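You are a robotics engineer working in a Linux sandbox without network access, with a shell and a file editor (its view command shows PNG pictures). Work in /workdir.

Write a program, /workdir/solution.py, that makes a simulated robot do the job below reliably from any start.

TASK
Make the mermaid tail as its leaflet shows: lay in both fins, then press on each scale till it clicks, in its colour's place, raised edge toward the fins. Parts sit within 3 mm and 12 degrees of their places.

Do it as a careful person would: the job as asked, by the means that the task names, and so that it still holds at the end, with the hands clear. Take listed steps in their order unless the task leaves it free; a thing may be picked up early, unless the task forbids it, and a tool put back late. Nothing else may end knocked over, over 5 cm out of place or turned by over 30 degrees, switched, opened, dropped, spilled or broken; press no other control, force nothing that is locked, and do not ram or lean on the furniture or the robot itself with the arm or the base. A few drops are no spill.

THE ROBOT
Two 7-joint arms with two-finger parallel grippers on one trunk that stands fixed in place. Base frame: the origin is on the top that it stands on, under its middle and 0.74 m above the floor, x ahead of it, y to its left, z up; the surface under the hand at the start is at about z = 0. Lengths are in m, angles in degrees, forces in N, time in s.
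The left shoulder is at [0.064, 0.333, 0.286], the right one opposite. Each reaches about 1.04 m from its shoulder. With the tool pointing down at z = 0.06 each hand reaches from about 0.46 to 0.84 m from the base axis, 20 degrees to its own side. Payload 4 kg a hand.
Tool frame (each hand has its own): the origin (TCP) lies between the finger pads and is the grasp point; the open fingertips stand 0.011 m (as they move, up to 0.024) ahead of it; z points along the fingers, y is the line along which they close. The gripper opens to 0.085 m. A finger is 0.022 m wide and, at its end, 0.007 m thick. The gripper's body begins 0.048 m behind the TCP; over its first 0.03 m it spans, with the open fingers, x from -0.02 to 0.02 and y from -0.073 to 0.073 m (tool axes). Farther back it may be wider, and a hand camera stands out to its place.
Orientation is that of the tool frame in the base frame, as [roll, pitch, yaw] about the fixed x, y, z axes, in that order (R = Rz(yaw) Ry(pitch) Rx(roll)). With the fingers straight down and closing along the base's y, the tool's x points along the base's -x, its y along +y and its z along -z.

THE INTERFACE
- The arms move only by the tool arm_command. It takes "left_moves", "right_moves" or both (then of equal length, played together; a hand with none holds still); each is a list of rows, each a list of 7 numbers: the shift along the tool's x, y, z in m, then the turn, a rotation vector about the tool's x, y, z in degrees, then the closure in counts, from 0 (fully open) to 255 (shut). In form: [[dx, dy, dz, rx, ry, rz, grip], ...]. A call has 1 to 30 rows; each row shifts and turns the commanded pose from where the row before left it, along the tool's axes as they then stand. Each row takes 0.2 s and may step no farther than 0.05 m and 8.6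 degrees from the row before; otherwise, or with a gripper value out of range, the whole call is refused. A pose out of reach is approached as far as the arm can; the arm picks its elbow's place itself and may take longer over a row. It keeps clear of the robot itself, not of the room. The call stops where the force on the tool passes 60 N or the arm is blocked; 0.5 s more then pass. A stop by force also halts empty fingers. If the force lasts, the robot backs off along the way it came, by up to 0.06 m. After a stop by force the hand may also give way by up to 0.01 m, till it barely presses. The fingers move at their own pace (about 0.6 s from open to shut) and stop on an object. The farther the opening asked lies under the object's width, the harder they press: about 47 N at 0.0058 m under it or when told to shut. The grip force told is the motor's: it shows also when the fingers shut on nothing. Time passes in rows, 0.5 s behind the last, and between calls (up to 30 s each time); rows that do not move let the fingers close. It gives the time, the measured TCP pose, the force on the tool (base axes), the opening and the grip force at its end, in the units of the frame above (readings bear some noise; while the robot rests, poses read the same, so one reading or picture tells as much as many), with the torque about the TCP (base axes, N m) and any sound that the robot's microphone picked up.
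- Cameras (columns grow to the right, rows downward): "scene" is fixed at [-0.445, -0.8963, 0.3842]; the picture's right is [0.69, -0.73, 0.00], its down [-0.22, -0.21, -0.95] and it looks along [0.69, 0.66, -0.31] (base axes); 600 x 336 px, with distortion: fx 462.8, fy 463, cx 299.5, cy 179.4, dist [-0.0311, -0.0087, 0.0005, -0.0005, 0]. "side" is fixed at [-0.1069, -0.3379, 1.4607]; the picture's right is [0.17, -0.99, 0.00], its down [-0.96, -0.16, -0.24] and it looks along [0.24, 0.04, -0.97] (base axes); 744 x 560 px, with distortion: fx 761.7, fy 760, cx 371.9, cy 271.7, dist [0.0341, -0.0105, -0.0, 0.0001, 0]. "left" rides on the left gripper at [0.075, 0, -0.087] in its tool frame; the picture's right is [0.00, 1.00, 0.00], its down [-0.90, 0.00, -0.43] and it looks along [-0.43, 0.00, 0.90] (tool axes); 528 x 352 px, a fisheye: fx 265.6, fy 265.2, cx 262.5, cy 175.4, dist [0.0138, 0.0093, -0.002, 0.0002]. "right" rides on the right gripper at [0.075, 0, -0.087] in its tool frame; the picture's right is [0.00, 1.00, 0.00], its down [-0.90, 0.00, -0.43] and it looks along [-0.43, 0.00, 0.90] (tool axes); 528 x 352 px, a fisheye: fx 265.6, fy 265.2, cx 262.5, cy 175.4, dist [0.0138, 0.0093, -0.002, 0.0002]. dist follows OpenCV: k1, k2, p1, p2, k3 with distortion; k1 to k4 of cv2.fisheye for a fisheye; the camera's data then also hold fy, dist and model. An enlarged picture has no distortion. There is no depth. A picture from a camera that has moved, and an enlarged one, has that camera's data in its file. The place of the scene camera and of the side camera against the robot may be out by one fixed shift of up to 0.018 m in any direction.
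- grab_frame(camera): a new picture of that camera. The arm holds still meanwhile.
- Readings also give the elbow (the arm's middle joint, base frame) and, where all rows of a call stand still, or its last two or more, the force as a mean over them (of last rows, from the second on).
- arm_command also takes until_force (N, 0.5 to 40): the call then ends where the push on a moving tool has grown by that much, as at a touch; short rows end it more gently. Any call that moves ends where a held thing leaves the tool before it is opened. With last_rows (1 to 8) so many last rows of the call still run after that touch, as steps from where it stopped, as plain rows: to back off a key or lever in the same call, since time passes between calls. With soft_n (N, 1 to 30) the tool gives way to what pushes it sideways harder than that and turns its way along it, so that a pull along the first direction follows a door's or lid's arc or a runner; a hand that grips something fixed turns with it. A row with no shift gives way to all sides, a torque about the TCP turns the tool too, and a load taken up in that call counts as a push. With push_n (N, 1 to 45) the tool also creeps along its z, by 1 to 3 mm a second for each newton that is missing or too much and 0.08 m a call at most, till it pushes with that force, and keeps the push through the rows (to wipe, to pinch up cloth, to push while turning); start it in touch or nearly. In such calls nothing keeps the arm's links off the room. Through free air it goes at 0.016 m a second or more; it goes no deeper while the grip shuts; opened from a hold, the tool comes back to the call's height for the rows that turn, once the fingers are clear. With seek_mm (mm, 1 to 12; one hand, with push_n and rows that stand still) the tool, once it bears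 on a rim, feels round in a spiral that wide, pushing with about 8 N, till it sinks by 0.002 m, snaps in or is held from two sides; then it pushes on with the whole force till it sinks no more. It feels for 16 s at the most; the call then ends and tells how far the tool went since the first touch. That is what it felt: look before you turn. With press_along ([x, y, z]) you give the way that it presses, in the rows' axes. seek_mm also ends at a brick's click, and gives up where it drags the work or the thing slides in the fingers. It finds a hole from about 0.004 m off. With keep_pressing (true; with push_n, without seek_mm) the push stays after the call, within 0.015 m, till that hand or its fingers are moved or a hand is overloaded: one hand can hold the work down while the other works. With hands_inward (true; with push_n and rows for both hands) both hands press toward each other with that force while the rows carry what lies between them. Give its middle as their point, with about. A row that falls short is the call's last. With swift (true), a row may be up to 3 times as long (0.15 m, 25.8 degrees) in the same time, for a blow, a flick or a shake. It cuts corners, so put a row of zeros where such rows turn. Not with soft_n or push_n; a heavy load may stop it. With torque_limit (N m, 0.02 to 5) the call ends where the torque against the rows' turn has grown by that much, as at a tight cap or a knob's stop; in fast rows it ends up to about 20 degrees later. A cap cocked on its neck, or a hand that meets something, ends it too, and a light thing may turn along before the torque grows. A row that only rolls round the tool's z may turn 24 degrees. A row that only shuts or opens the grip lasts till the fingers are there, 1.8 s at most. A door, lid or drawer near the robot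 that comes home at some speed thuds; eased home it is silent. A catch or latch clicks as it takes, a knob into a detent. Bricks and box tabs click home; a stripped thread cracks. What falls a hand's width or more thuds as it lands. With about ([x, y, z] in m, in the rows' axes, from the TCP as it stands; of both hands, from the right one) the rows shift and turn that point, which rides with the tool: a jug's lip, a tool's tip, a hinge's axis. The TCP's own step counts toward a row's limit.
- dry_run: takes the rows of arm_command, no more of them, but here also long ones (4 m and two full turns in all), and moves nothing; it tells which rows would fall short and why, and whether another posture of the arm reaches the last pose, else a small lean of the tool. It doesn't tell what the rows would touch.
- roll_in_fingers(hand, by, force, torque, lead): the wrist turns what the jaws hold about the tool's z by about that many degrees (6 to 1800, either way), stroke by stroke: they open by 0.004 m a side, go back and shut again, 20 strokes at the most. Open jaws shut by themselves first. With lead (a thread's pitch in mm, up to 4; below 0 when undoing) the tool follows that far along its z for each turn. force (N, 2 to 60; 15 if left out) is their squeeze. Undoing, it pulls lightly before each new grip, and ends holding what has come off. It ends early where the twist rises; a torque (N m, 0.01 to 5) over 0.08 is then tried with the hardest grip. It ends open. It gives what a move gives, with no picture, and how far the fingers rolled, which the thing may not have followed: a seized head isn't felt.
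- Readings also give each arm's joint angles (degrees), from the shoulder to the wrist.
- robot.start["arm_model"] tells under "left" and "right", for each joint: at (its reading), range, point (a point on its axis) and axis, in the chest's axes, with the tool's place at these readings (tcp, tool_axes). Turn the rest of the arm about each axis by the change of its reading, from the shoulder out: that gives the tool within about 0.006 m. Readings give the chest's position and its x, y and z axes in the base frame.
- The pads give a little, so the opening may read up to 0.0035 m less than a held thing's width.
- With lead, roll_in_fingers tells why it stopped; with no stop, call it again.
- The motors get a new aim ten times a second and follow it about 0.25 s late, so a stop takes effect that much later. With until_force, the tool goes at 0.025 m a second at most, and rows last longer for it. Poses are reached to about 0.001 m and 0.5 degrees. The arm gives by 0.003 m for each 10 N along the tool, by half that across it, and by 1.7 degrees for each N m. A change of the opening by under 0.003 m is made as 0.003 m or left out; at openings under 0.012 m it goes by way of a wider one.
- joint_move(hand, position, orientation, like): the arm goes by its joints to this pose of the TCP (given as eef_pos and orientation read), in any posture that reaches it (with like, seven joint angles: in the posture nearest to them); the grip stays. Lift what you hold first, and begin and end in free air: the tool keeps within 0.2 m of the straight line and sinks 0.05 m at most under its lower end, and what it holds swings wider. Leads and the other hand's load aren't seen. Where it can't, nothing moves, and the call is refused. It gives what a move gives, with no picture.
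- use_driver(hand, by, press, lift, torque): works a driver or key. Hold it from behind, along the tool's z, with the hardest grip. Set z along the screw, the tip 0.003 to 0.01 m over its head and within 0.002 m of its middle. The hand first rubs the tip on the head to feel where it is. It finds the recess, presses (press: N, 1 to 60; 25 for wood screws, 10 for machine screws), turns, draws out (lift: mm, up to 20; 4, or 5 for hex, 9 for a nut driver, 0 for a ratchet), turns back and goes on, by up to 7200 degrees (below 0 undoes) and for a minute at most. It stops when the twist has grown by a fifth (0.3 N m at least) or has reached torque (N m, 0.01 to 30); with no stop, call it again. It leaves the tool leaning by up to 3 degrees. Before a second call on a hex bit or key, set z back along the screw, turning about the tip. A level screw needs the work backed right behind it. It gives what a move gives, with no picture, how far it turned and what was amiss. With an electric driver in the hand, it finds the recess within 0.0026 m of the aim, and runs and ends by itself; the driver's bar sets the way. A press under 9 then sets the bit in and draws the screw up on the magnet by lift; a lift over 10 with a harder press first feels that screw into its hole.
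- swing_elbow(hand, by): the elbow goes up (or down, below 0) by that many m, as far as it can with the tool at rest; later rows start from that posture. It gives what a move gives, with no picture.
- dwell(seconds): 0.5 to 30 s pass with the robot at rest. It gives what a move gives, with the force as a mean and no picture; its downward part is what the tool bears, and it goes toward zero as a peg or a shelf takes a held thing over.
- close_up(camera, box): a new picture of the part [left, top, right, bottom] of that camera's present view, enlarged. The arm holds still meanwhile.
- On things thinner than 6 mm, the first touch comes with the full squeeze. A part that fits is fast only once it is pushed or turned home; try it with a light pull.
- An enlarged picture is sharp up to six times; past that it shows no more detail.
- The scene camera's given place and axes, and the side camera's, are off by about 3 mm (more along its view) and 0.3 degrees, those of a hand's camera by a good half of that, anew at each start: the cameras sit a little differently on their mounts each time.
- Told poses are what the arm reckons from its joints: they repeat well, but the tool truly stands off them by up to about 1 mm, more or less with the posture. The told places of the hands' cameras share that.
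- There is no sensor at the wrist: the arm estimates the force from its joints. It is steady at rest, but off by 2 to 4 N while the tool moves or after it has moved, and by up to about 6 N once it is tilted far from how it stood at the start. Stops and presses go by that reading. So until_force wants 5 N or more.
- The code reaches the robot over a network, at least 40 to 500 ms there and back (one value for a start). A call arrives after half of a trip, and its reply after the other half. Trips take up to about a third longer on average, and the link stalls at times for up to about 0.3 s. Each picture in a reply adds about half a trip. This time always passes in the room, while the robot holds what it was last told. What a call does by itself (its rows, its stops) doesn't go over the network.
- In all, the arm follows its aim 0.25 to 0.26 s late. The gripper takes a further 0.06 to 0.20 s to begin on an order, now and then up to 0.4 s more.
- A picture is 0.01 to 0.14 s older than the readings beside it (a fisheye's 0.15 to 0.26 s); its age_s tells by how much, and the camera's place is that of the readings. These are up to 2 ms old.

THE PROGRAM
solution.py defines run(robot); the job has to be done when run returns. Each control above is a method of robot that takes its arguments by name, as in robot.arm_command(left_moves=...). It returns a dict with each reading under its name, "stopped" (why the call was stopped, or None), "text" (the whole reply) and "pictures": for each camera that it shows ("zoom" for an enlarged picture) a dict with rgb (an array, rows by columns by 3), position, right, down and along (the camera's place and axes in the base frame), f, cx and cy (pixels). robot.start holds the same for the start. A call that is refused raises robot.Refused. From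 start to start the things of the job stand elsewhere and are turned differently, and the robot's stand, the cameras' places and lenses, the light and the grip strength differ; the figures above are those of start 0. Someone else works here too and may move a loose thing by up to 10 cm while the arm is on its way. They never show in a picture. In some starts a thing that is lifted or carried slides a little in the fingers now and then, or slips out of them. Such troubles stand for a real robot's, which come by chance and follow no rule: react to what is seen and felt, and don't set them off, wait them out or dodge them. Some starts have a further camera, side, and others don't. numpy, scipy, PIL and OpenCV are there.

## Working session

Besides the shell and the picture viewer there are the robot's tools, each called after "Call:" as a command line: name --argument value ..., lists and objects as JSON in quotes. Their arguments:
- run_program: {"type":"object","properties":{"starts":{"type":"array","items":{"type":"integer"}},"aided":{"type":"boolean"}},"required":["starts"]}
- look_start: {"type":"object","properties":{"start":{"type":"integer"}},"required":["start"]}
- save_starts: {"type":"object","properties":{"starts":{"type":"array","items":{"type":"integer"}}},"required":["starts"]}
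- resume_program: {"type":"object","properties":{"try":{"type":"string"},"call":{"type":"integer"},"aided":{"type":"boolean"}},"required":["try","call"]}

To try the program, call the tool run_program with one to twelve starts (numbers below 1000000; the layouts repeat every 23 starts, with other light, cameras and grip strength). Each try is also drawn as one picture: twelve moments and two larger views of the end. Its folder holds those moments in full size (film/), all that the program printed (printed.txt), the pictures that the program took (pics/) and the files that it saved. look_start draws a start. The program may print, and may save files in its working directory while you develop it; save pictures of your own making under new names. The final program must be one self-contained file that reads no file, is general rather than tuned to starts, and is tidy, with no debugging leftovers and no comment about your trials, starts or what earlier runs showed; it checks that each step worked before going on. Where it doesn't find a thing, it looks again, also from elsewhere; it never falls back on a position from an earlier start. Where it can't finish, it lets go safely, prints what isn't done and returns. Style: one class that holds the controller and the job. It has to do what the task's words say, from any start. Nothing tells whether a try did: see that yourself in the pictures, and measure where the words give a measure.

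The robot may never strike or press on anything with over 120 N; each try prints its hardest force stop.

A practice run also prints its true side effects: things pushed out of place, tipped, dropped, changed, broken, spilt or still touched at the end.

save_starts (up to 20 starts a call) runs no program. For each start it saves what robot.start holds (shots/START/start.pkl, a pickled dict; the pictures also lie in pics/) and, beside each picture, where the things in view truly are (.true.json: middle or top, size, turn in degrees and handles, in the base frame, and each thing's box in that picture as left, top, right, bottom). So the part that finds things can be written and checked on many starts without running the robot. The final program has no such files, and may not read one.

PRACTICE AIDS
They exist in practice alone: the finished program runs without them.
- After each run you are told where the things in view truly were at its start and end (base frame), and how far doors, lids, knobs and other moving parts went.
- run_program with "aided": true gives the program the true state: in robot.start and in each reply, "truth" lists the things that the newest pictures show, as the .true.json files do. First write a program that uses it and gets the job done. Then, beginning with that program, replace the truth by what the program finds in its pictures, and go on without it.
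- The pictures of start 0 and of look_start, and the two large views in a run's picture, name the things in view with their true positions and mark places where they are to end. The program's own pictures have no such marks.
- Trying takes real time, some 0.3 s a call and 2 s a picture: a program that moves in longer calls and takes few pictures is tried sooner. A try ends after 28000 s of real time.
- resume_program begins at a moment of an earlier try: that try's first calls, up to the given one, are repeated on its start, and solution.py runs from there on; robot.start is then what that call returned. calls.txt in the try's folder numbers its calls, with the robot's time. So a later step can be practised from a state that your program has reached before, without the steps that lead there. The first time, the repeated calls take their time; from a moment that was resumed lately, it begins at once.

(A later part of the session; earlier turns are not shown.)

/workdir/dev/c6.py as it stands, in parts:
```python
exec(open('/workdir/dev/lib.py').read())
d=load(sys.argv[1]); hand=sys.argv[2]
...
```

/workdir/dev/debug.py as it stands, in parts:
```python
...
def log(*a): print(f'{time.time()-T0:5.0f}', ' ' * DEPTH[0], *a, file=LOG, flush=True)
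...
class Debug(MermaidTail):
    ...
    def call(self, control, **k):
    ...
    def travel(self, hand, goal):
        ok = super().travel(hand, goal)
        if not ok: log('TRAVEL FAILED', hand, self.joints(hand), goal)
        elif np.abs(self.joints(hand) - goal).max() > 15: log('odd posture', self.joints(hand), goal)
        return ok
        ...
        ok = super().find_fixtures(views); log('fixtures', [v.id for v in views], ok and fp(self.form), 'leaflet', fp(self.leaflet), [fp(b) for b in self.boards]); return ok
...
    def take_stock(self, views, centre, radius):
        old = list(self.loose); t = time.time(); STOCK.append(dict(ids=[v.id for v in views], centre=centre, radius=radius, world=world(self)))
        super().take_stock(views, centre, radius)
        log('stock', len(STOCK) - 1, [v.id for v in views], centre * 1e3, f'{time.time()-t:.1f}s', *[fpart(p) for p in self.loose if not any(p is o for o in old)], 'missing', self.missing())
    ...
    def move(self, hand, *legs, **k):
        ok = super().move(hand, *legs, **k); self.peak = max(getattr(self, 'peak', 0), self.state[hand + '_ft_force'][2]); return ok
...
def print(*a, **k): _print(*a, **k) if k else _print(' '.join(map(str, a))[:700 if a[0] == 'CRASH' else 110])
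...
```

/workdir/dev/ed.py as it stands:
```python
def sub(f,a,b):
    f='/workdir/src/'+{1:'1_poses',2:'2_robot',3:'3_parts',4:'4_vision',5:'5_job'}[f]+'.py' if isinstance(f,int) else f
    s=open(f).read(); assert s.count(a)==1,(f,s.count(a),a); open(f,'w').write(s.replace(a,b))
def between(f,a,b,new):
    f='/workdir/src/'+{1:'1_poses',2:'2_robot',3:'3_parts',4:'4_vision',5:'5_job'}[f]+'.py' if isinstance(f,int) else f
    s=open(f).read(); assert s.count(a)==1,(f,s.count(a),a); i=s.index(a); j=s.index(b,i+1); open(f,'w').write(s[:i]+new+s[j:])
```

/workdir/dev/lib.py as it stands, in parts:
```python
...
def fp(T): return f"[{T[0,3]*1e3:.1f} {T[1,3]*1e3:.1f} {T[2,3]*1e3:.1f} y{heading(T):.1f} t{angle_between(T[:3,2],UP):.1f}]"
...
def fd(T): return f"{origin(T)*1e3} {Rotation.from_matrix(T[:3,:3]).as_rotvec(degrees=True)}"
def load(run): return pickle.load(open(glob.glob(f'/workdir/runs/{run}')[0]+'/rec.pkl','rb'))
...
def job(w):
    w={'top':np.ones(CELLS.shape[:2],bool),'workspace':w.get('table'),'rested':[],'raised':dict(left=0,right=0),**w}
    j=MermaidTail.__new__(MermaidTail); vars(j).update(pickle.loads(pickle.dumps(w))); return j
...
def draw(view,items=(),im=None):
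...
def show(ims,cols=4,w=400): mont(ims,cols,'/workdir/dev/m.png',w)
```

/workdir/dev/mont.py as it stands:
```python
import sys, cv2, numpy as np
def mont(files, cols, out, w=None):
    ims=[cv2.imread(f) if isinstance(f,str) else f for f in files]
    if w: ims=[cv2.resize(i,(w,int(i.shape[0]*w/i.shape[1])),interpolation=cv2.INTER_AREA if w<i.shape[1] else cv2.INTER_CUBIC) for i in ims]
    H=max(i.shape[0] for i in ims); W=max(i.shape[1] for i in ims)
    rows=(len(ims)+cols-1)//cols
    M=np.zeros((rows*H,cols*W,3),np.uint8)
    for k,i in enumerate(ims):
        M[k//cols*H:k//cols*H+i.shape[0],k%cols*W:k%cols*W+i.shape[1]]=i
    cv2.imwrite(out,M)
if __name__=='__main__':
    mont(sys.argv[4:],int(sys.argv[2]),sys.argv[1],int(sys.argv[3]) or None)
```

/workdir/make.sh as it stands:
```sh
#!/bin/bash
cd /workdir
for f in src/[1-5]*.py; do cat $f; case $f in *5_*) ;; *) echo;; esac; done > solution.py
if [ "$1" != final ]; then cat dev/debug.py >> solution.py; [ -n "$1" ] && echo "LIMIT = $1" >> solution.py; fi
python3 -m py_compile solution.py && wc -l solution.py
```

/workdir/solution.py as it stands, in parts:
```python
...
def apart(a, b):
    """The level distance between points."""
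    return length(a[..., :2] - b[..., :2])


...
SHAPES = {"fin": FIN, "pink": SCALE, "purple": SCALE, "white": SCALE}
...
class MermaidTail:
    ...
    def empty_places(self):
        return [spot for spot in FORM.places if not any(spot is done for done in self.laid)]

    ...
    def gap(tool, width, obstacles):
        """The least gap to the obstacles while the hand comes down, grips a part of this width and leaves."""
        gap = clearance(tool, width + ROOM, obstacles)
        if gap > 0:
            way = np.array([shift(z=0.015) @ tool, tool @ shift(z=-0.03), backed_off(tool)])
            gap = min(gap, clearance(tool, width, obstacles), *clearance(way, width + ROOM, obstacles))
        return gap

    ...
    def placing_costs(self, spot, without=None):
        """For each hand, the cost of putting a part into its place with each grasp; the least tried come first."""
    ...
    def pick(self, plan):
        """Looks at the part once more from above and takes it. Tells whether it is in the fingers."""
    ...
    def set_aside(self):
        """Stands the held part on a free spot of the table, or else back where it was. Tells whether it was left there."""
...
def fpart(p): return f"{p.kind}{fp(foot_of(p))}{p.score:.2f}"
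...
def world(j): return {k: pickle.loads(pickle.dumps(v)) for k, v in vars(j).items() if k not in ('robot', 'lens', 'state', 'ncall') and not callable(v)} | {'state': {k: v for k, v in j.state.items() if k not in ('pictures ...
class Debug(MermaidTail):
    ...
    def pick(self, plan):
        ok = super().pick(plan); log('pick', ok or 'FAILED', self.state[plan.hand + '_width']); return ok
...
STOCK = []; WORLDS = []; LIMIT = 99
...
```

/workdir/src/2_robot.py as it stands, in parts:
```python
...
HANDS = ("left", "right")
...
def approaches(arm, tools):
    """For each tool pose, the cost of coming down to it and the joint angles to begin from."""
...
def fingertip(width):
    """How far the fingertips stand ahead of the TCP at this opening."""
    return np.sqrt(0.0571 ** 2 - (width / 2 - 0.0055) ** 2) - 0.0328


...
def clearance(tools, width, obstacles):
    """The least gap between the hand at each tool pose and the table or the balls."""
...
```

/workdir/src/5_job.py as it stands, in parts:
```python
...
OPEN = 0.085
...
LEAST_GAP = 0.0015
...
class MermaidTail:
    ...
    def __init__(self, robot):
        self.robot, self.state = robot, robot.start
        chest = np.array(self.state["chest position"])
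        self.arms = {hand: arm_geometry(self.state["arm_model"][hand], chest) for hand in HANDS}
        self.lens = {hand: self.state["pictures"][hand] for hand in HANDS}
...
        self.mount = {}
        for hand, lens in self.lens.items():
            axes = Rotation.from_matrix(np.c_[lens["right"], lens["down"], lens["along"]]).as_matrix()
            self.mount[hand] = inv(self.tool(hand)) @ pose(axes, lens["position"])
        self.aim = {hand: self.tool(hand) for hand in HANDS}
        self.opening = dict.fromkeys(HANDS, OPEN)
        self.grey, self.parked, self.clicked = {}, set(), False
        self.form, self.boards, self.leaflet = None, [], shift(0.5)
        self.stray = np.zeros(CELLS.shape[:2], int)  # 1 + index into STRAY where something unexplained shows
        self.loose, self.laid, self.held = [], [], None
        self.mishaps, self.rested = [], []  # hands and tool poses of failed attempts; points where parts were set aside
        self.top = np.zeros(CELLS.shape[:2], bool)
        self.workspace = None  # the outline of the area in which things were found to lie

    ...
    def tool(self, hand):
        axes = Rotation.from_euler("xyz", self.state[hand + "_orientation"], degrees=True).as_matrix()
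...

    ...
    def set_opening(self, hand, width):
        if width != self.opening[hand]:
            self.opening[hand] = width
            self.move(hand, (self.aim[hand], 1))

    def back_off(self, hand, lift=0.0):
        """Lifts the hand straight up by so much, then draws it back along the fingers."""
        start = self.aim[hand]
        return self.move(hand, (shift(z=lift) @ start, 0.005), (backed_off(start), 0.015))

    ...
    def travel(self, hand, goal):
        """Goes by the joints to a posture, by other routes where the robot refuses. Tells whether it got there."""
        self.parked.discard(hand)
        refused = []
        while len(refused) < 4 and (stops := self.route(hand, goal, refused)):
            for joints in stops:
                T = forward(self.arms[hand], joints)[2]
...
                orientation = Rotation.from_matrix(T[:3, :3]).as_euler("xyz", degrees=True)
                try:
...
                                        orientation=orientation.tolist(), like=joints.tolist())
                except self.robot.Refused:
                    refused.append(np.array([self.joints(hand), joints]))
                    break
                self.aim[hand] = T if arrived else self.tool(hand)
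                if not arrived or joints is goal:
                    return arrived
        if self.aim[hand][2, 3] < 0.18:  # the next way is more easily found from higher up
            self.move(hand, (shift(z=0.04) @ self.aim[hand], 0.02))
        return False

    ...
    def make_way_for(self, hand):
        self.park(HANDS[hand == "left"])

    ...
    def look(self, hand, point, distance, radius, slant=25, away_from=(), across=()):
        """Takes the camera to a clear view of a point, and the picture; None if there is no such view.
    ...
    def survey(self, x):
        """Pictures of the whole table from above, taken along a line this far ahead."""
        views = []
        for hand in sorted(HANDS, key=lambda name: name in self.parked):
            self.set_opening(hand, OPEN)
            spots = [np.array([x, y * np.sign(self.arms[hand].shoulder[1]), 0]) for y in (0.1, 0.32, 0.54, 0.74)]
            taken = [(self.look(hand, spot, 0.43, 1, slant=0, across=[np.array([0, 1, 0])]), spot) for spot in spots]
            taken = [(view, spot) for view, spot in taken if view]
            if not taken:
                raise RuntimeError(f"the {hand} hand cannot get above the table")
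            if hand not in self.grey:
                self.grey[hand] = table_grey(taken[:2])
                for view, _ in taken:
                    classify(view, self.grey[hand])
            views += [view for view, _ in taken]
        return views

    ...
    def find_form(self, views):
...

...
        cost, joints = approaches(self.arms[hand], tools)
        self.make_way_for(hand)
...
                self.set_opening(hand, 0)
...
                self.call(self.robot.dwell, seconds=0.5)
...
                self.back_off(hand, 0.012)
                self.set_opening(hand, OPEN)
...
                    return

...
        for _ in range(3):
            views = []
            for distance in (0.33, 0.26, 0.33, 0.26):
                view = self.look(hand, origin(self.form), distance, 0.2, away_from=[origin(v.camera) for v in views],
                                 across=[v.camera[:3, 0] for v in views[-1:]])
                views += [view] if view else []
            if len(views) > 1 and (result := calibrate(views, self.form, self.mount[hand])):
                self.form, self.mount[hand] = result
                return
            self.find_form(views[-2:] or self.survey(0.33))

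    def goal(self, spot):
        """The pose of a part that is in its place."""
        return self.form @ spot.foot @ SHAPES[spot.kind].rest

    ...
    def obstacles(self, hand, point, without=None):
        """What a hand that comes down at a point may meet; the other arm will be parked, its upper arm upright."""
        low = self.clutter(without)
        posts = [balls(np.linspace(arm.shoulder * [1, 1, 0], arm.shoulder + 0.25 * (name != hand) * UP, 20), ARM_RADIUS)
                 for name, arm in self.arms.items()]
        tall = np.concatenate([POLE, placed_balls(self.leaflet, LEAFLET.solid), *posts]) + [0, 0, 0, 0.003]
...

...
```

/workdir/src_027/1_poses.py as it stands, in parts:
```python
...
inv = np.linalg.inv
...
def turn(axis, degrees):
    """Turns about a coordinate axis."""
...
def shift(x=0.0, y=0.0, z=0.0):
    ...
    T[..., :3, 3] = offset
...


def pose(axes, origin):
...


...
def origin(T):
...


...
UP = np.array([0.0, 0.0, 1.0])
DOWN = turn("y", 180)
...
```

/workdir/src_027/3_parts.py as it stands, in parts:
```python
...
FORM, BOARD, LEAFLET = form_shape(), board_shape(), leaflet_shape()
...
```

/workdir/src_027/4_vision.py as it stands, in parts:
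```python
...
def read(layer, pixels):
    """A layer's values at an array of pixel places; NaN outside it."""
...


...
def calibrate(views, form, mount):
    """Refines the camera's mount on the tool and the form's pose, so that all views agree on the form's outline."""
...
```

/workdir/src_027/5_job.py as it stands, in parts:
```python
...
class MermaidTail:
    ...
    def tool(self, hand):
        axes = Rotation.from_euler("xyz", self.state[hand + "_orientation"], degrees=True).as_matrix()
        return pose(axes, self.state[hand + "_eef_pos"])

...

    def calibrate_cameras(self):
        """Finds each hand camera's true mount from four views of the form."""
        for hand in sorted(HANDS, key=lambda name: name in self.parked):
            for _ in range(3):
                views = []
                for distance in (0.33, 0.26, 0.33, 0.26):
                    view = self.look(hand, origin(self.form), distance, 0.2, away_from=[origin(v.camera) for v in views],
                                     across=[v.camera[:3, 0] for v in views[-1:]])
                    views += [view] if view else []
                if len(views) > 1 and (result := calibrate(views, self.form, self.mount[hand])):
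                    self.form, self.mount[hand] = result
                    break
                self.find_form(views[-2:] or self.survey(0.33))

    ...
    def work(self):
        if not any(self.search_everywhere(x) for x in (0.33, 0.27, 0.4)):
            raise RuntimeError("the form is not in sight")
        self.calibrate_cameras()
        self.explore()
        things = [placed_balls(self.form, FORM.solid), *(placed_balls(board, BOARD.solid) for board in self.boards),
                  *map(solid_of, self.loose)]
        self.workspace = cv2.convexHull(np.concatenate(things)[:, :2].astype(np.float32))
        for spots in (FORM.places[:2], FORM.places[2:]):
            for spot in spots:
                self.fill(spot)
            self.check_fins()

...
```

```bash
cd /workdir/dev && python3 - <<'E'
from ed import *
sub(2,"** 2) - 0.032\n","** 2) - 0.0328\n")
sub(5,'''        self.mount = {}
        for hand, lens''','''        self.raised = dict.fromkeys(HANDS, 0.0)  # how much higher than told each hand truly stands
        self.mount = {}
        for hand, lens''')
sub(5,'''return pose(axes, self.state[hand + "_eef_pos"])''','''return pose(axes, self.raised[hand] * UP + self.state[hand + "_eef_pos"])''')
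sub(5,'''                orientation = Rotation.from_matrix(T[:3, :3]).as_euler("xyz", degrees=True)
                try:
                    arrived = self.call(self.robot.joint_move, hand=hand, position=origin(T).tolist(),
''','''                position = origin(T) - self.raised[hand] * UP
                orientation = Rotation.from_matrix(T[:3, :3]).as_euler("xyz", degrees=True)
                try:
                    arrived = self.call(self.robot.joint_move, hand=hand, position=position.tolist(),
''')
between(5,"    def calibrate_cameras(self):","    def goal(self, spot):",'''    def calibrate_height(self, hand):
        """Finds the hand's true height by resting the shut fingertips on the form, within a fin's ring."""
        rings = self.form @ np.array([spot.foot for spot in FORM.places[:2]])
        tools = np.r_[rings, rings @ turn("z", 180)] @ DOWN @ shift(z=-fingertip(0))
        cost, joints = approaches(self.arms[hand], tools)
        self.make_way_for(hand)
        for i in np.argsort(cost)[:np.isfinite(cost).sum()]:
            tool = tools[i]
            if clearance(tool, 0, self.obstacles(hand, origin(tool))) > LEAST_GAP and self.travel(hand, joints[i]):
                self.set_opening(hand, 0)
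                gently = self.move(hand, (shift(z=0.008) @ tool, 0.015), (shift(z=-0.004) @ tool, 0.002), until_force=25)
                self.call(self.robot.dwell, seconds=0.5)
                error = tool[2, 3] - self.tool(hand)[2, 3]
                self.back_off(hand, 0.012)
                self.set_opening(hand, OPEN)
                if gently and abs(error) < 0.003:
                    self.raised[hand] += error
                    self.arms[hand].shoulder[2] += error
                    self.aim[hand] = shift(z=error) @ self.aim[hand]
                    return

    def calibrate_camera(self, hand):
        """Finds the hand camera's true mount from four views of the form."""
        for _ in range(3):
            views = []
            for distance in (0.33, 0.26, 0.33, 0.26):
                view = self.look(hand, origin(self.form), distance, 0.2, away_from=[origin(v.camera) for v in views],
                                 across=[v.camera[:3, 0] for v in views[-1:]])
                views += [view] if view else []
            if len(views) > 1 and (result := calibrate(views, self.form, self.mount[hand])):
                self.form, self.mount[hand] = result
                return
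            self.find_form(views[-2:] or self.survey(0.33))

''')
sub(5,'''        self.calibrate_cameras()
''','''        for hand in sorted(HANDS, key=lambda name: name in self.parked):
            self.calibrate_height(hand)
            self.calibrate_camera(hand)
''')
between('/workdir/dev/debug.py',"    def calibrate_cameras(self):","    def take_stock",'''    def calibrate_camera(self, hand):
        m = dict(self.mount); super().calibrate_camera(hand); log('calibrated', hand, f'raised {self.raised[hand]*1e3:.2f}', fp(self.form), fd(inv(m[hand]) @ self.mount[hand]), 'views to', len(REC))
''')
sub('/workdir/dev/lib.py',"'rested':[],","'rested':[],'raised':dict(left=0,right=0),")
E
cd /workdir && ./make.sh && grep -A9 "== plan 9 " runs/031_start3005/log.txt | cut -c1-210; cat > dev/c7.py <<'E'
exec(open('/workdir/dev/lib.py').read())
ims=[]
for a in sys.argv[1:]:
    r,k=a.split(':'); d=load(r)
    s=d['stock'][int(k)]; j=job(s['world']); vs=[view(d,i) for i in s['ids']]; old=list(j.loose)
    j.take_stock(vs,s['centre'],s['radius']); new=[p for p in j.loose if not any(p is o for o in old)]
    print(*map(fpart,new))
    ims+=[draw(v,new+[(BOARD,b,'') for b in j.boards]) for v in vs]
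show(ims,4,400)
E
```

```text
1609 solution.py
  684  == plan 9 call 418 pink scale 2 of row 3 left pink[384.6 330.6 2.9 y-177.0 t19.3]0.98 cost 194 direct True closing 0 lean 8 slant 11 1.0s
  701  stock 34 [102, 101] [383.1 333.9  13.4] 0.5s pink[384.3 329.6 4.3 y-176.3 t20.3]0.98 missing 0
  717  stock 35 [103, 104] [383.1 333.9  13.4] 0.5s pink[381.1 328.0 5.0 y-172.0 t32.6]0.99 missing 0
  717  pick FAILED 0.06
  719  == plan 10 call 436 pink scale 2 of row 3 left pink[458.9 104.7 0.0 y76.0 t0.0]0.99 cost 210 direct True closing 0 lean 0 slant 14 1.2s
  730  stock 36 [106, 105] [458.9 104.7  11.1] 0.7s pink[458.8 104.7 0.0 y76.8 t0.0]1.00 pink[486.2 27.4 0.0 y-94.9 t0.0]0.87 missing 0
  737  pick True 0.0502
  752  form 107 True [301.1 -118.7 -0.0 y-90.0 t0.0]
  754  hold 108 True [ 1.5 -1.   0. ] [0.8 0.  0. ]
  762  lower 1.8 err [-0.6 -0.6] F [-1.3 -1.3  1.5]
```

```bash
cd /workdir && grep -A3 "== plan 11 " runs/031_start3040/log.txt | cut -c1-170;  grep -A3 "== plan 21 " runs/031_start3013/log.txt | cut -c1-170; python3 dev/c7.py 031_start3005:34 031_start3005:35 031_start3013:$(grep -A1 "== plan 21 " runs/031_start3013/log.txt | tail -1 | awk '{print $3}') 031_start3040:$(grep -A1 "== plan 11 " runs/031_start3040/log.txt | tail -1 | awk '{print $3}')
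```

```text
  871  == plan 11 call 516 pink scale 3 of row 4 left pink[223.9 537.2 2.8 y36.9 t18.5]0.99 cost 257 direct True closing 0 lean 8 slant 14 0.5s
  888  stock 40 [118, 117] [225.8 540.2  13.3] 0.4s pink[224.2 537.0 2.9 y37.4 t17.5]0.99 missing 0
  904  stock 41 [119, 120] [225.8 540.2  13.3] 0.4s pink[224.2 538.0 5.3 y28.6 t37.6]0.99 missing 0
  904  pick FAILED 0.0605
 1564  == plan 21 call 801 pink scale 2 of row 6 left pink[404.5 -2.7 0.0 y106.4 t0.0]0.92 cost 223 direct True closing 0 lean 0 slant 14 0.7s
 1577  stock 59 [172, 171] [404.5  -2.7  11.1] 0.5s pink[404.2 -3.5 0.0 y106.4 t0.0]0.99 missing 0
 1591  stock 60 [173, 174] [404.5  -2.7  11.1] 0.5s pink[404.6 -3.3 0.0 y106.2 t0.0]0.96 missing 0
 1591  pick FAILED 0.06
pink[384.3 329.6 4.3 y-176.3 t20.3]0.98
pink[381.1 328.0 5.0 y-172.0 t32.6]0.99
pink[404.2 -3.5 0.0 y106.4 t0.0]0.99
pink[224.2 537.0 2.9 y37.4 t17.5]0.99
```

View /workdir/dev/m.png

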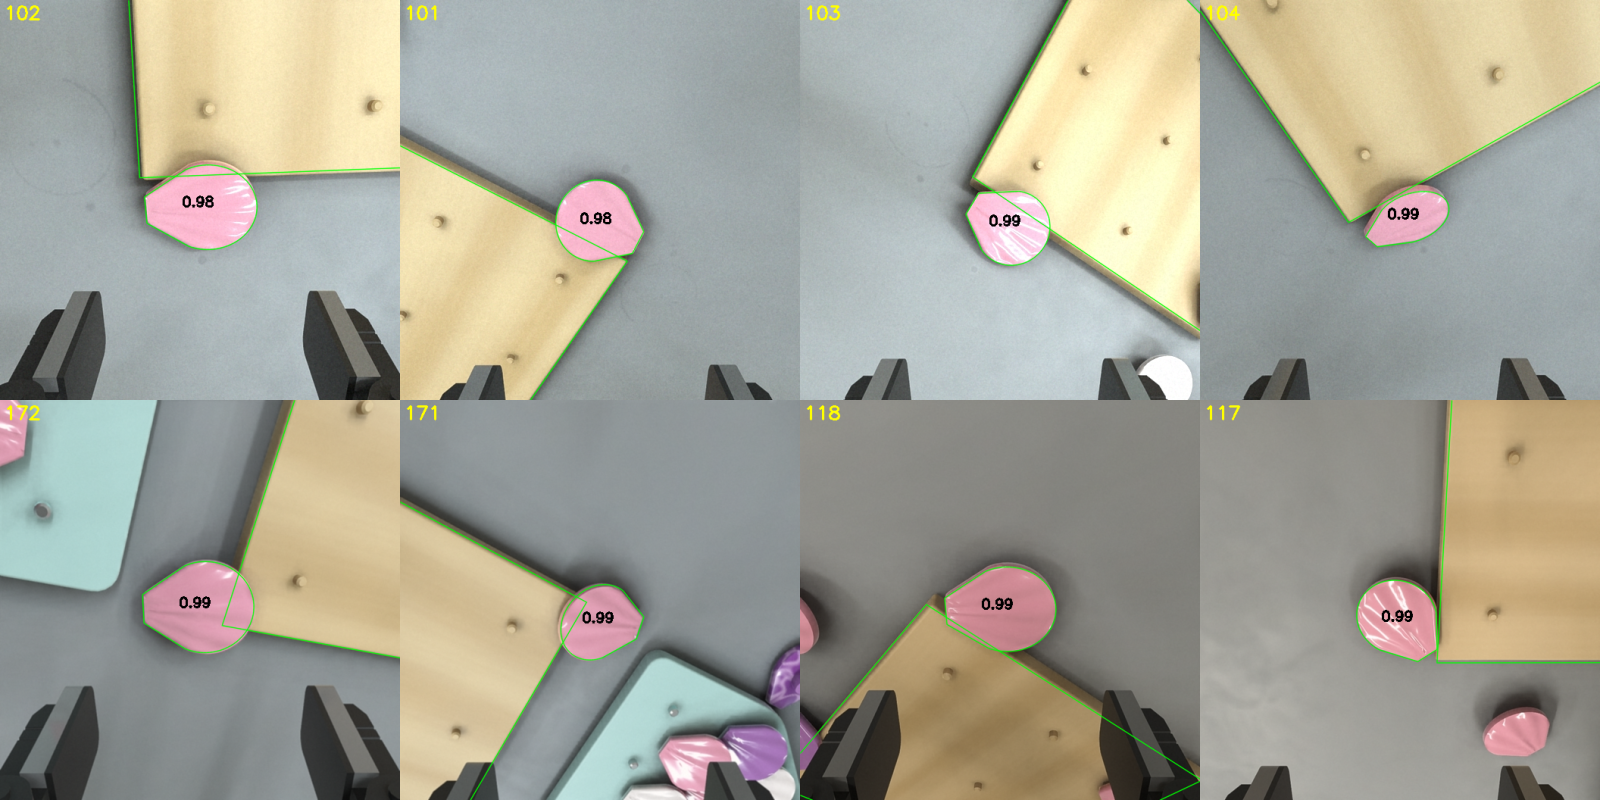

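```bash
cd /workdir && cat > dev/probe5.py <<'E'


class Probe(Debug):
    def set_opening(self, hand, width):
        a = self.aim[hand]; before = fd(inv(a) @ self.tool(hand)); f0 = self.state[hand + '_ft_force']
        super().set_opening(hand, width)
        if 0.02 < width < 0.042:
            log('closing', 'before', before, f0, 'after', fd(inv(a) @ self.tool(hand)), self.state[hand + '_ft_force'], self.state[hand + '_width'], self.state[hand + '_finger_force'])
            self.robot.close_up(camera=hand, box=[150, 130, 380, 352])
    def move(self, hand, *legs, **k):
        ok = super().move(hand, *legs, **k)
        if k.get('until_force') == 8 and not self.held: log('descent', ok, fd(inv(legs[-1][0]) @ self.tool(hand)), self.state[hand + '_ft_force'])
        return ok
    def fill(self, spot):
        for want in ([0.404, -0.003], [0.384, 0.33], [0.224, 0.537], [0.188, -0.136], [0.356, 0.307], [0.386, 0.396]):
            for _ in range(3):
                parts = [p for p in self.loose if apart(origin(p.pose), np.array(want)) < 0.012]
                if not parts: break
                spot = next(s for s in self.empty_places() if s.kind == parts[0].kind)
                placing = self.placing_costs(spot); 
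                plan = self.plan(parts, placing, True)
                if not plan: break
                g = SHAPES[spot.kind].grasps; i = np.abs(g.tools - plan.grasp).sum((1, 2)).argmin()
                log('== probe', plan.hand, fpart(plan.part), 'grasp', fp(plan.grasp), 'cost', round(plan.cost), g.cost[i], 'gap', round(1e3 * self.gap(plan.part.pose @ plan.grasp, plan.width, self.obstacles(plan.hand, origin(plan.part.pose), plan.part)), 1))
                if self.pick(plan):
                    self.set_aside(); break
        raise RuntimeError('probe')


def run(robot):
    j = Probe(robot)
    try: j.run()
    except Exception: log(traceback.format_exc()); print('CRASH', traceback.format_exc()[-600:])
    pickle.dump(dict(views=REC, stock=STOCK, worlds=WORLDS, end=world(j)), open('rec.pkl', 'wb'))
E
./make.sh && cat dev/probe5.py >> solution.py && python3 -m py_compile solution.py
```

```text
1609 solution.py
```

Call:
run_program --starts '[2084,3013,230,3005,3040]' --aided true

```text
start 2084: the program ran to its end; ended at 487 s after 266 calls; force stops 0; side effects: none; picture: runs/039_start2084/film.png
truly, at the start (base frame, m): tail form middle [0.259, 0.102, 0.01], turned -91.0 degrees; tail fin middle [0.48, 0.258, 0.005], turned -83.0 degrees; tail fin middle [0.44, 0.053, 0.005], turned -69.0 degrees; purple tail scale middle [0.386, 0.396, 0.022], turned -155.0 degrees; pink tail scale middle [0.461, -0.223, 0.01], turned 160.0 degrees; pink tail scale middle [0.47, 0.26, 0.02], turned 113.0 degrees; purple tail scale middle [0.356, 0.307, 0.011], turned -160.0 degrees; pink tail scale middle [0.278, -0.312, 0.022], turned -32.0 degrees; white tail scale middle [0.297, -0.386, 0.01], turned 172.0 degrees; pink tail scale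 middle [0.133, -0.242, 0.01], turned -142.0 degrees; purple tail scale middle [0.447, 0.037, 0.02], turned 110.0 degrees; pink tail scale middle [0.465, 0.488, 0.01], turned -127.0 degrees; pink tail scale middle [0.248, 0.586, 0.01], turned -29.0 degrees; purple tail scale middle [0.187, -0.136, 0.011], turned 63.0 degrees; white tail scale middle [0.459, -0.332, 0.01], turned -108.0 degrees; pink tail scale middle [0.421, 0.134, 0.01], turned -27.0 degrees
truly, at the end (base frame, m): tail form middle [0.259, 0.102, 0.01], turned -91.0 degrees; tail fin middle [0.48, 0.258, 0.005], turned -83.0 degrees; tail fin middle [0.44, 0.053, 0.005], turned -69.0 degrees; purple tail scale middle [0.399, -0.021, 0.01], turned -88.0 degrees; pink tail scale middle [0.461, -0.223, 0.01], turned 160.0 degrees; pink tail scale middle [0.47, 0.26, 0.02], turned 113.0 degrees; purple tail scale middle [0.418, 0.199, 0.01], turned -59.0 degrees; pink tail scale middle [0.278, -0.312, 0.022], turned -32.0 degrees; white tail scale middle [0.297, -0.386, 0.01], turned 172.0 degrees; pink tail scale middle [0.133, -0.242, 0.01], turned -142.0 degrees; purple tail scale middle [0.447, 0.037, 0.02], turned 110.0 degrees; pink tail scale middle [0.465, 0.488, 0.01], turned -127.0 degrees; pink tail scale middle [0.248, 0.586, 0.01], turned -29.0 degrees; purple tail scale middle [0.48, -0.043, 0.01], turned 90.0 degrees; white tail scale middle [0.459, -0.332, 0.01], turned -108.0 degrees; pink tail scale middle [0.421, 0.134, 0.01], turned -27.0 degrees
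Stopped: probe. Not done: fin 1, fin 2, purple scale 1 of row 1, white scale 1 of row 2, white scale 2 of row

start 3013: the program ran to its end; ended at 443 s after 203 calls; force stops 0; side effects: none; picture: runs/039_start3013/film.png
truly, at the start (base frame, m): tail form middle [0.305, -0.205, 0.01], turned -90.0 degrees; tail fin middle [0.533, 0.116, 0.005], turned 21.0 degrees; tail fin middle [0.47, -0.252, 0.005], turned 57.0 degrees; purple tail scale middle [0.46, -0.207, 0.011], turned 140.0 degrees; pink tail scale middle [0.208, -0.693, 0.01], turned 170.0 degrees; pink tail scale middle [0.246, 0.167, 0.022], turned -89.0 degrees; purple tail scale middle [0.162, 0.144, 0.01], turned 172.0 degrees; pink tail scale middle [0.275, -0.567, 0.022], turned 159.0 degrees; white tail scale middle [0.141, -0.604, 0.01], turned 99.0 degrees; pink tail scale middle [0.353, -0.686, 0.01], turned 60.0 degrees; purple tail scale middle [0.132, -0.408, 0.01], turned -59.0 degrees; pink tail scale middle [0.403, -0.003, 0.01], turned 106.0 degrees; pink tail scale middle [0.133, 0.053, 0.01], turned -168.0 degrees; purple tail scale middle [0.439, -0.609, 0.01], turned 57.0 degrees; white tail scale middle [0.189, -0.535, 0.01], turned 5.0 degrees; pink tail scale middle [0.161, -0.112, 0.01], turned -73.0 degrees
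truly, at the end (base frame, m): tail form middle [0.305, -0.205, 0.01], turned -90.0 degrees; tail fin middle [0.533, 0.116, 0.005], turned 21.0 degrees; tail fin middle [0.47, -0.252, 0.005], turned 57.0 degrees; purple tail scale middle [0.46, -0.207, 0.011], turned 140.0 degrees; pink tail scale middle [0.208, -0.693, 0.01], turned 170.0 degrees; pink tail scale middle [0.246, 0.167, 0.022], turned -89.0 degrees; purple tail scale middle [0.162, 0.144, 0.01], turned 172.0 degrees; pink tail scale middle [0.275, -0.567, 0.022], turned 159.0 degrees; white tail scale middle [0.141, -0.604, 0.01], turned 99.0 degrees; pink tail scale middle [0.353, -0.686, 0.01], turned 60.0 degrees; purple tail scale middle [0.132, -0.408, 0.01], turned -59.0 degrees; pink tail scale middle [0.479, 0.2, 0.01], turned 90.0 degrees; pink tail scale middle [0.133, 0.053, 0.01], turned -168.0 degrees; purple tail scale middle [0.439, -0.609, 0.01], turned 57.0 degrees; white tail scale middle [0.189, -0.535, 0.01], turned 5.0 degrees; pink tail scale middle [0.161, -0.112, 0.01], turned -73.0 degrees
Stopped: probe. Not done: fin 1, fin 2, purple scale 1 of row 1, white scale 1 of row 2, white scale 2 of row

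start 230: the program ran to its end; ended at 418 s after 215 calls; force stops 0; side effects: none; picture: runs/039_start230/film.png
truly, at the start (base frame, m): tail form middle [0.305, -0.205, 0.01], turned -90.0 degrees; tail fin middle [0.533, 0.116, 0.005], turned 21.0 degrees; tail fin middle [0.47, -0.252, 0.005], turned 57.0 degrees; purple tail scale middle [0.46, -0.207, 0.011], turned 140.0 degrees; pink tail scale middle [0.208, -0.693, 0.01], turned 170.0 degrees; pink tail scale middle [0.246, 0.167, 0.022], turned -89.0 degrees; purple tail scale middle [0.162, 0.144, 0.01], turned 172.0 degrees; pink tail scale middle [0.275, -0.567, 0.022], turned 159.0 degrees; white tail scale middle [0.141, -0.604, 0.01], turned 99.0 degrees; pink tail scale middle [0.353, -0.686, 0.01], turned 60.0 degrees; purple tail scale middle [0.132, -0.408, 0.01], turned -59.0 degrees; pink tail scale middle [0.403, -0.003, 0.01], turned 106.0 degrees; pink tail scale middle [0.133, 0.053, 0.01], turned -168.0 degrees; purple tail scale middle [0.439, -0.609, 0.01], turned 57.0 degrees; white tail scale middle [0.189, -0.535, 0.01], turned 5.0 degrees; pink tail scale middle [0.161, -0.112, 0.01], turned -73.0 degrees
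truly, at the end (base frame, m): tail form middle [0.305, -0.205, 0.01], turned -90.0 degrees; tail fin middle [0.533, 0.116, 0.005], turned 21.0 degrees; tail fin middle [0.47, -0.252, 0.005], turned 57.0 degrees; purple tail scale middle [0.46, -0.207, 0.011], turned 140.0 degrees; pink tail scale middle [0.208, -0.693, 0.01], turned 170.0 degrees; pink tail scale middle [0.246, 0.167, 0.022], turned -89.0 degrees; purple tail scale middle [0.162, 0.144, 0.01], turned 172.0 degrees; pink tail scale middle [0.275, -0.567, 0.022], turned 159.0 degrees; white tail scale middle [0.141, -0.604, 0.01], turned 99.0 degrees; pink tail scale middle [0.353, -0.686, 0.01], turned 60.0 degrees; purple tail scale middle [0.132, -0.408, 0.01], turned -59.0 degrees; pink tail scale middle [0.48, 0.199, 0.01], turned 60.0 degrees; pink tail scale middle [0.133, 0.053, 0.01], turned -168.0 degrees; purple tail scale middle [0.439, -0.609, 0.01], turned 57.0 degrees; white tail scale middle [0.189, -0.535, 0.01], turned 5.0 degrees; pink tail scale middle [0.161, -0.112, 0.01], turned -73.0 degrees
Stopped: probe. Not done: fin 1, fin 2, purple scale 1 of row 1, white scale 1 of row 2, white scale 2 of row

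start 3005: the program ran to its end; ended at 344 s after 176 calls; force stops 0; side effects: none; picture: runs/039_start3005/film.png
truly, at the start (base frame, m): tail form middle [0.301, -0.119, 0.01], turned -90.0 degrees; tail fin middle [0.482, -0.123, 0.005], turned -116.0 degrees; tail fin middle [0.499, -0.249, 0.005], turned -101.0 degrees; purple tail scale middle [0.21, 0.294, 0.022], turned -98.0 degrees; pink tail scale middle [0.398, -0.423, 0.022], turned -14.0 degrees; pink tail scale middle [0.384, 0.332, 0.011], turned -176.0 degrees; purple tail scale middle [0.133, 0.034, 0.01], turned -63.0 degrees; pink tail scale middle [0.269, -0.582, 0.01], turned -150.0 degrees; white tail scale middle [0.558, -0.444, 0.01], turned 158.0 degrees; pink tail scale middle [0.157, -0.459, 0.01], turned 104.0 degrees; purple tail scale middle [0.274, -0.341, 0.022], turned 107.0 degrees; pink tail scale middle [0.153, 0.151, 0.01], turned -99.0 degrees; pink tail scale middle [0.487, 0.026, 0.01], turned -101.0 degrees; purple tail scale middle [0.165, -0.361, 0.01], turned 107.0 degrees; white tail scale middle [0.181, -0.584, 0.01], turned 44.0 degrees; pink tail scale middle [0.459, 0.104, 0.01], turned 77.0 degrees
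truly, at the end (base frame, m): tail form middle [0.301, -0.119, 0.01], turned -90.0 degrees; tail fin middle [0.482, -0.123, 0.005], turned -116.0 degrees; tail fin middle [0.499, -0.249, 0.005], turned -101.0 degrees; purple tail scale middle [0.21, 0.294, 0.022], turned -98.0 degrees; pink tail scale middle [0.398, -0.423, 0.022], turned -14.0 degrees; pink tail scale middle [0.179, -0.161, 0.01], turned -120.0 degrees; purple tail scale middle [0.133, 0.034, 0.01], turned -63.0 degrees; pink tail scale middle [0.269, -0.582, 0.01], turned -150.0 degrees; white tail scale middle [0.558, -0.444, 0.01], turned 158.0 degrees; pink tail scale middle [0.157, -0.459, 0.01], turned 104.0 degrees; purple tail scale middle [0.274, -0.341, 0.022], turned 107.0 degrees; pink tail scale middle [0.153, 0.151, 0.01], turned -99.0 degrees; pink tail scale middle [0.487, 0.026, 0.01], turned -101.0 degrees; purple tail scale middle [0.165, -0.361, 0.01], turned 107.0 degrees; white tail scale middle [0.181, -0.584, 0.01], turned 44.0 degrees; pink tail scale middle [0.459, 0.104, 0.01], turned 77.0 degrees
Stopped: probe. Not done: fin 1, fin 2, purple scale 1 of row 1, white scale 1 of row 2, white scale 2 of row

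start 3040: the program ran to its end; ended at 379 s after 193 calls; force stops 0; side effects: none; picture: runs/039_start3040/film.png
truly, at the start (base frame, m): tail form middle [0.222, 0.104, 0.01], turned -100.0 degrees; tail fin middle [0.477, 0.211, 0.005], turned -124.0 degrees; tail fin middle [0.469, -0.021, 0.005], turned -98.0 degrees; purple tail scale middle [0.476, 0.311, 0.01], turned 158.0 degrees; pink tail scale middle [0.291, -0.376, 0.01], turned -91.0 degrees; pink tail scale middle [0.143, 0.461, 0.01], turned 41.0 degrees; purple tail scale middle [0.186, 0.375, 0.011], turned -48.0 degrees; pink tail scale middle [0.499, -0.152, 0.01], turned -10.0 degrees; white tail scale middle [0.175, -0.367, 0.01], turned 117.0 degrees; pink tail scale middle [0.15, -0.194, 0.01], turned 24.0 degrees; purple tail scale middle [0.435, 0.08, 0.01], turned 75.0 degrees; pink tail scale middle [0.379, 0.489, 0.022], turned 61.0 degrees; pink tail scale middle [0.226, 0.54, 0.011], turned 37.0 degrees; purple tail scale middle [0.433, -0.233, 0.012], turned -21.0 degrees; white tail scale middle [0.388, -0.126, 0.022], turned -43.0 degrees; pink tail scale middle [0.484, 0.165, 0.011], turned -68.0 degrees
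truly, at the end (base frame, m): tail form middle [0.222, 0.104, 0.01], turned -100.0 degrees; tail fin middle [0.477, 0.211, 0.005], turned -124.0 degrees; tail fin middle [0.469, -0.021, 0.005], turned -98.0 degrees; purple tail scale middle [0.476, 0.311, 0.01], turned 158.0 degrees; pink tail scale middle [0.291, -0.376, 0.01], turned -91.0 degrees; pink tail scale middle [0.143, 0.461, 0.01], turned 41.0 degrees; purple tail scale middle [0.186, 0.375, 0.011], turned -48.0 degrees; pink tail scale middle [0.499, -0.152, 0.01], turned -10.0 degrees; white tail scale middle [0.175, -0.367, 0.01], turned 117.0 degrees; pink tail scale middle [0.15, -0.194, 0.01], turned 24.0 degrees; purple tail scale middle [0.435, 0.08, 0.01], turned 75.0 degrees; pink tail scale middle [0.38, 0.489, 0.022], turned 61.0 degrees; pink tail scale middle [0.36, 0.02, 0.01], turned -60.0 degrees; purple tail scale middle [0.433, -0.233, 0.012], turned -21.0 degrees; white tail scale middle [0.388, -0.126, 0.022], turned -43.0 degrees; pink tail scale middle [0.484, 0.165, 0.011], turned -68.0 degrees
Stopped: probe. Not done: fin 1, fin 2, purple scale 1 of row 1, white scale 1 of row 2, white scale 2 of row
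```

```bash
cd /workdir; for r in runs/039_*; do echo $r; grep -E "calibrated|== probe|descent|closing|pick|hold|lower|lies|#" $r/log.txt | cut -c1-190 | tr -s ' '; done
```

```text
runs/039_start2084
 69 calibrated right raised -0.06 [258.4 102.5 0.0 y-91.2 t0.0] [ 1.7 -1.5 1.6] [-0.1 -0.2 0.1] views to 12
 100 calibrated left raised 1.24 [258.5 103.6 0.0 y-90.8 t0.0] [-1.5 -3.7 5. ] [-0. 0.2 -0.4] views to 16
 255 == probe left purple[188.1 -137.1 1.3 y62.9 t12.9]0.98 grasp [-0.0 0.0 16.7 y90.0 t180.0] cost 171 0.0 gap 3.6
 272 descent True [ 0.2 0.1 -0.3] [0.1 0. 0.3] [-1.1, -0.2, 0.2]
 273 closing before [ 0.2 0.1 -0.3] [0.1 0. 0.3] [-1.1, -0.2, 0.2] after [ 0.4 0.1 -0.4] [ 0. 0.1 -0. ] [-0.6, 1.7, 0.5] 0.0499 49.9
 276 pick True 0.0499
 283 hold 60 True [ 0. -1.3 -3.1] [-2.6 5. -2.4]
 289 lower -0.8 err [-0.2 0.2] F [0.7 0.5 0.7]
 296 lies [-2.1 0.8 0. ] [-0. -0. 1.]
 296 == probe left purple[356.3 308.3 4.2 y-160.2 t17.0]0.85 grasp [-0.0 0.3 18.5 y90.0 t164.0] cost 185 44.73145181803815 gap 3.7
 304 descent True [ 0.3 -0.7 -0.1] [-0.2 -0. -0. ] [-0.8, -0.2, -0.7]
 305 closing before [ 0.3 -0.7 -0.1] [-0.2 -0. -0. ] [-0.8, -0.2, -0.7] after [ 0.3 -0.7 -0.4] [-0.2 -0. -0. ] [-0.7, -0.5, 0.1] 0.0499 50.4
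 308 pick True 0.0499
 312 hold 65 True [0.1 0.7 0. ] [-2.5 -0. -0. ]
 317 lower 1.3 err [0.2 0.4] F [-0.7 -0.7 6.6]
 323 lies [-0.6 -2.1 0. ] [ 0. -0. 2.4]
 324 == probe left purple[384.4 395.2 12.0 y-151.9 t0.0]0.79 grasp [-0.0 0.0 16.7 y90.0 t180.0] cost 217 0.0 gap 1.9
 333 descent True [-0.7 0.3 -0.2] [-0.2 0.2 -0.3] [0.5, 0.7, 0.7]
 334 closing before [-0.7 0.3 -0.2] [-0.2 0.2 -0.3] [0.5, 0.7, 0.7] after [-0.2 -0.4 -0.9] [-0.2 0. 0.2] [-0.2, 0.2, 4.3] 0.0499 49.3
 336 pick True 0.0499
 342 hold 70 True [ 0.1 -0.5 0.1] [2.1 0. 0. ]
 348 lower -0.5 err [-0.2 -0.7] F [1.1 0.1 0.8]
 355 lies [-0.3 -0.8 0. ] [-0. -0. 3.5]
runs/039_start230
 63 calibrated right raised 0.04 [304.7 -204.9 0.0 y-90.0 t0.0] [-0.9 1.5 4. ] [-0.1 0.1 -0. ] views to 12
 96 calibrated left raised 0.24 [305.0 -205.0 0.0 y-90.1 t0.0] [ 1.4 -0.4 -0. ] [-0.2 0.1 0. ] views to 16
 212 == probe right pink[403.2 -2.9 0.0 y105.8 t0.0]0.99 grasp [-0.0 -0.0 16.7 y-90.0 t180.0] cost 160 0.0 gap 1.8
 228 descent False [ -0.3 -0.1 -13.7] [-0.5 -0.1 0.2] [-1.0, -0.8, 1.9]
 236 pick FAILED 0.0598
 237 == probe left pink[403.1 -3.4 0.0 y106.2 t0.0]0.96 grasp [-0.0 0.0 16.7 y90.0 t180.0] cost 439 0.0 gap 1.8
 253 descent False [ -0. -0.8 -12.7] [ 0.3 -0.1 0.2] [0.5, 0.5, 0.7]
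 260 pick FAILED 0.0598
 261 == probe left pink[403.3 -3.1 0.0 y105.7 t0.0]0.99 grasp [3.0 0.0 17.7 y180.0 t180.0] cost 637 30.0 gap 4.8
 276 descent True [ 0.3 -0.1 0.1] [-0.1 0.1 0.1] [1.7, -1.2, 0.0]
 277 closing before [ 0.3 -0.1 0.1] [-0.1 0.1 0.1] [1.7, -1.2, 0.0] after [ 0.3 0.2 -0.3] [-0.1 0.2 0.1] [1.5, -1.2, 0.5] 0.043 44.0
 280 pick True 0.043
 284 hold 56 True [ 0.4 0.6 -0. ] [-0.9 -3. -0. ]
 289 lower -0.4 err [-0.1 -0.3] F [ 0.8 -0.9 1.3]
 295 lies [-0.9 -0.5 -0. ] [-0. -0. 0.1]
runs/039_start3005
 69 calibrated right raised 0.63 [300.5 -119.6 -0.0 y-90.0 t0.0] [ 2.5 -1.6 -3.3] [-0. 0. 0.1] views to 12
 96 calibrated left raised 0.23 [301.1 -118.4 -0.0 y-89.9 t0.0] [-2.7 -0.7 -1.6] [-0.1 0.4 0.1] views to 16
 203 == probe left pink[385.3 329.1 2.8 y-176.9 t19.4]0.97 grasp [-0.0 0.3 18.5 y90.0 t164.0] cost 156 44.73145181803815 gap 6.5
 222 descent True [-0.5 0.3 -0.1] [-0.2 0. -0.2] [-0.2, 1.0, -0.2]
 223 closing before [-0.5 0.3 -0.1] [-0.2 0. -0.2] [-0.2, 1.0, -0.2] after [-0.5 0.1 -0.3] [-0.2 0. -0.2] [0.2, 1.2, 0.2] 0.0502 43.0
 226 pick True 0.0502
 236 hold 46 True [ 0. 1. -0.] [-0.1 0. -0. ]
 242 lower 1.0 err [-0.1 -0.8] F [-0.7 2.9 3. ]
 251 lies [ 0.7 -0.1 0. ] [-0. -0. 0.1]
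runs/039_start3013
 74 calibrated right raised 0.23 [304.6 -205.0 0.0 y-90.0 t0.0] [ 0.9 -0.1 -1.1] [-0. -0. 0.] views to 12
 108 calibrated left raised -0.77 [305.7 -205.4 0.0 y-89.9 t0.0] [1.1 1. 1.7] [-0. -0.2 0.1] views to 16
 246 == probe right pink[404.4 -3.2 0.0 y106.4 t0.0]0.91 grasp [-0.0 -0.0 16.7 y-90.0 t180.0] cost 172 0.0 gap 1.8
 261 descent False [ -0.6 -0. -14.2] [ 0.2 -0.1 -0.2] [-2.3, 0.7, 2.3]
 269 pick FAILED 0.06
 269 == probe left pink[403.0 -3.4 0.0 y106.3 t0.0]0.97 grasp [-0.0 0.0 16.7 y90.0 t180.0] cost 438 0.0 gap 1.8
 288 descent True [ 0.1 -0.8 -0.1] [-0. 0.1 -0.3] [1.5, 3.4, 0.5]
 289 closing before [ 0.1 -0.8 -0.1] [-0. 0.1 -0.3] [1.5, 3.4, 0.5] after [ 0.6 -0.9 -0.6] [ 0. -0.1 0.1] [0.4, 0.6, 0.3] 0.0499 38.4
 292 pick True 0.0499
 296 hold 54 True [0.7 0.7 0. ] [-1.6 -0. -0. ]
 301 lower -0.2 err [-0.3 0.2] F [-1.1 1.4 0.6]
 307 lies [0.1 0.3 0. ] [-0. -0. 1.]
runs/039_start3040
 69 calibrated right raised 0.44 [222.0 104.0 0.0 y-100.3 t0.0] [ 2.9 -2.1 2.2] [-0.1 0. 0.1] views to 12
 101 calibrated left raised 0.24 [222.0 104.6 0.0 y-100.1 t0.0] [ 1.3 -1.2 0.4] [-0. 0.1 -0. ] views to 16
 238 == probe left pink[223.9 536.8 3.0 y37.3 t18.1]0.98 grasp [-0.0 0.3 18.5 y90.0 t164.0] cost 218 44.73145181803815 gap 2.8
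 254 descent True [ 0. -0.3 0.2] [-0. 0. 0.1] [0.0, 0.6, -0.9]
 255 closing before [ 0. -0.3 0.2] [-0. 0. 0.1] [0.0, 0.6, -0.9] after [ 0.3 -0.2 -0.1] [0.1 0. 0.1] [-0.2, 0.9, 0.1] 0.0501 49.3
 258 pick True 0.0501
 266 hold 52 True [ 0.3 -0.1 0. ] [-0.2 0. 0. ]
 272 lower 0.8 err [ 0.2 -0.4] F [-0.8 -0.8 1.5]
 279 lies [ 0.2 -0.6 0. ] [ 0. -0. 0.1]
```

```bash
cd /workdir && ./make.sh && rm -rf src_040 && cp -r src src_040
```

```text
1609 solution.py
```

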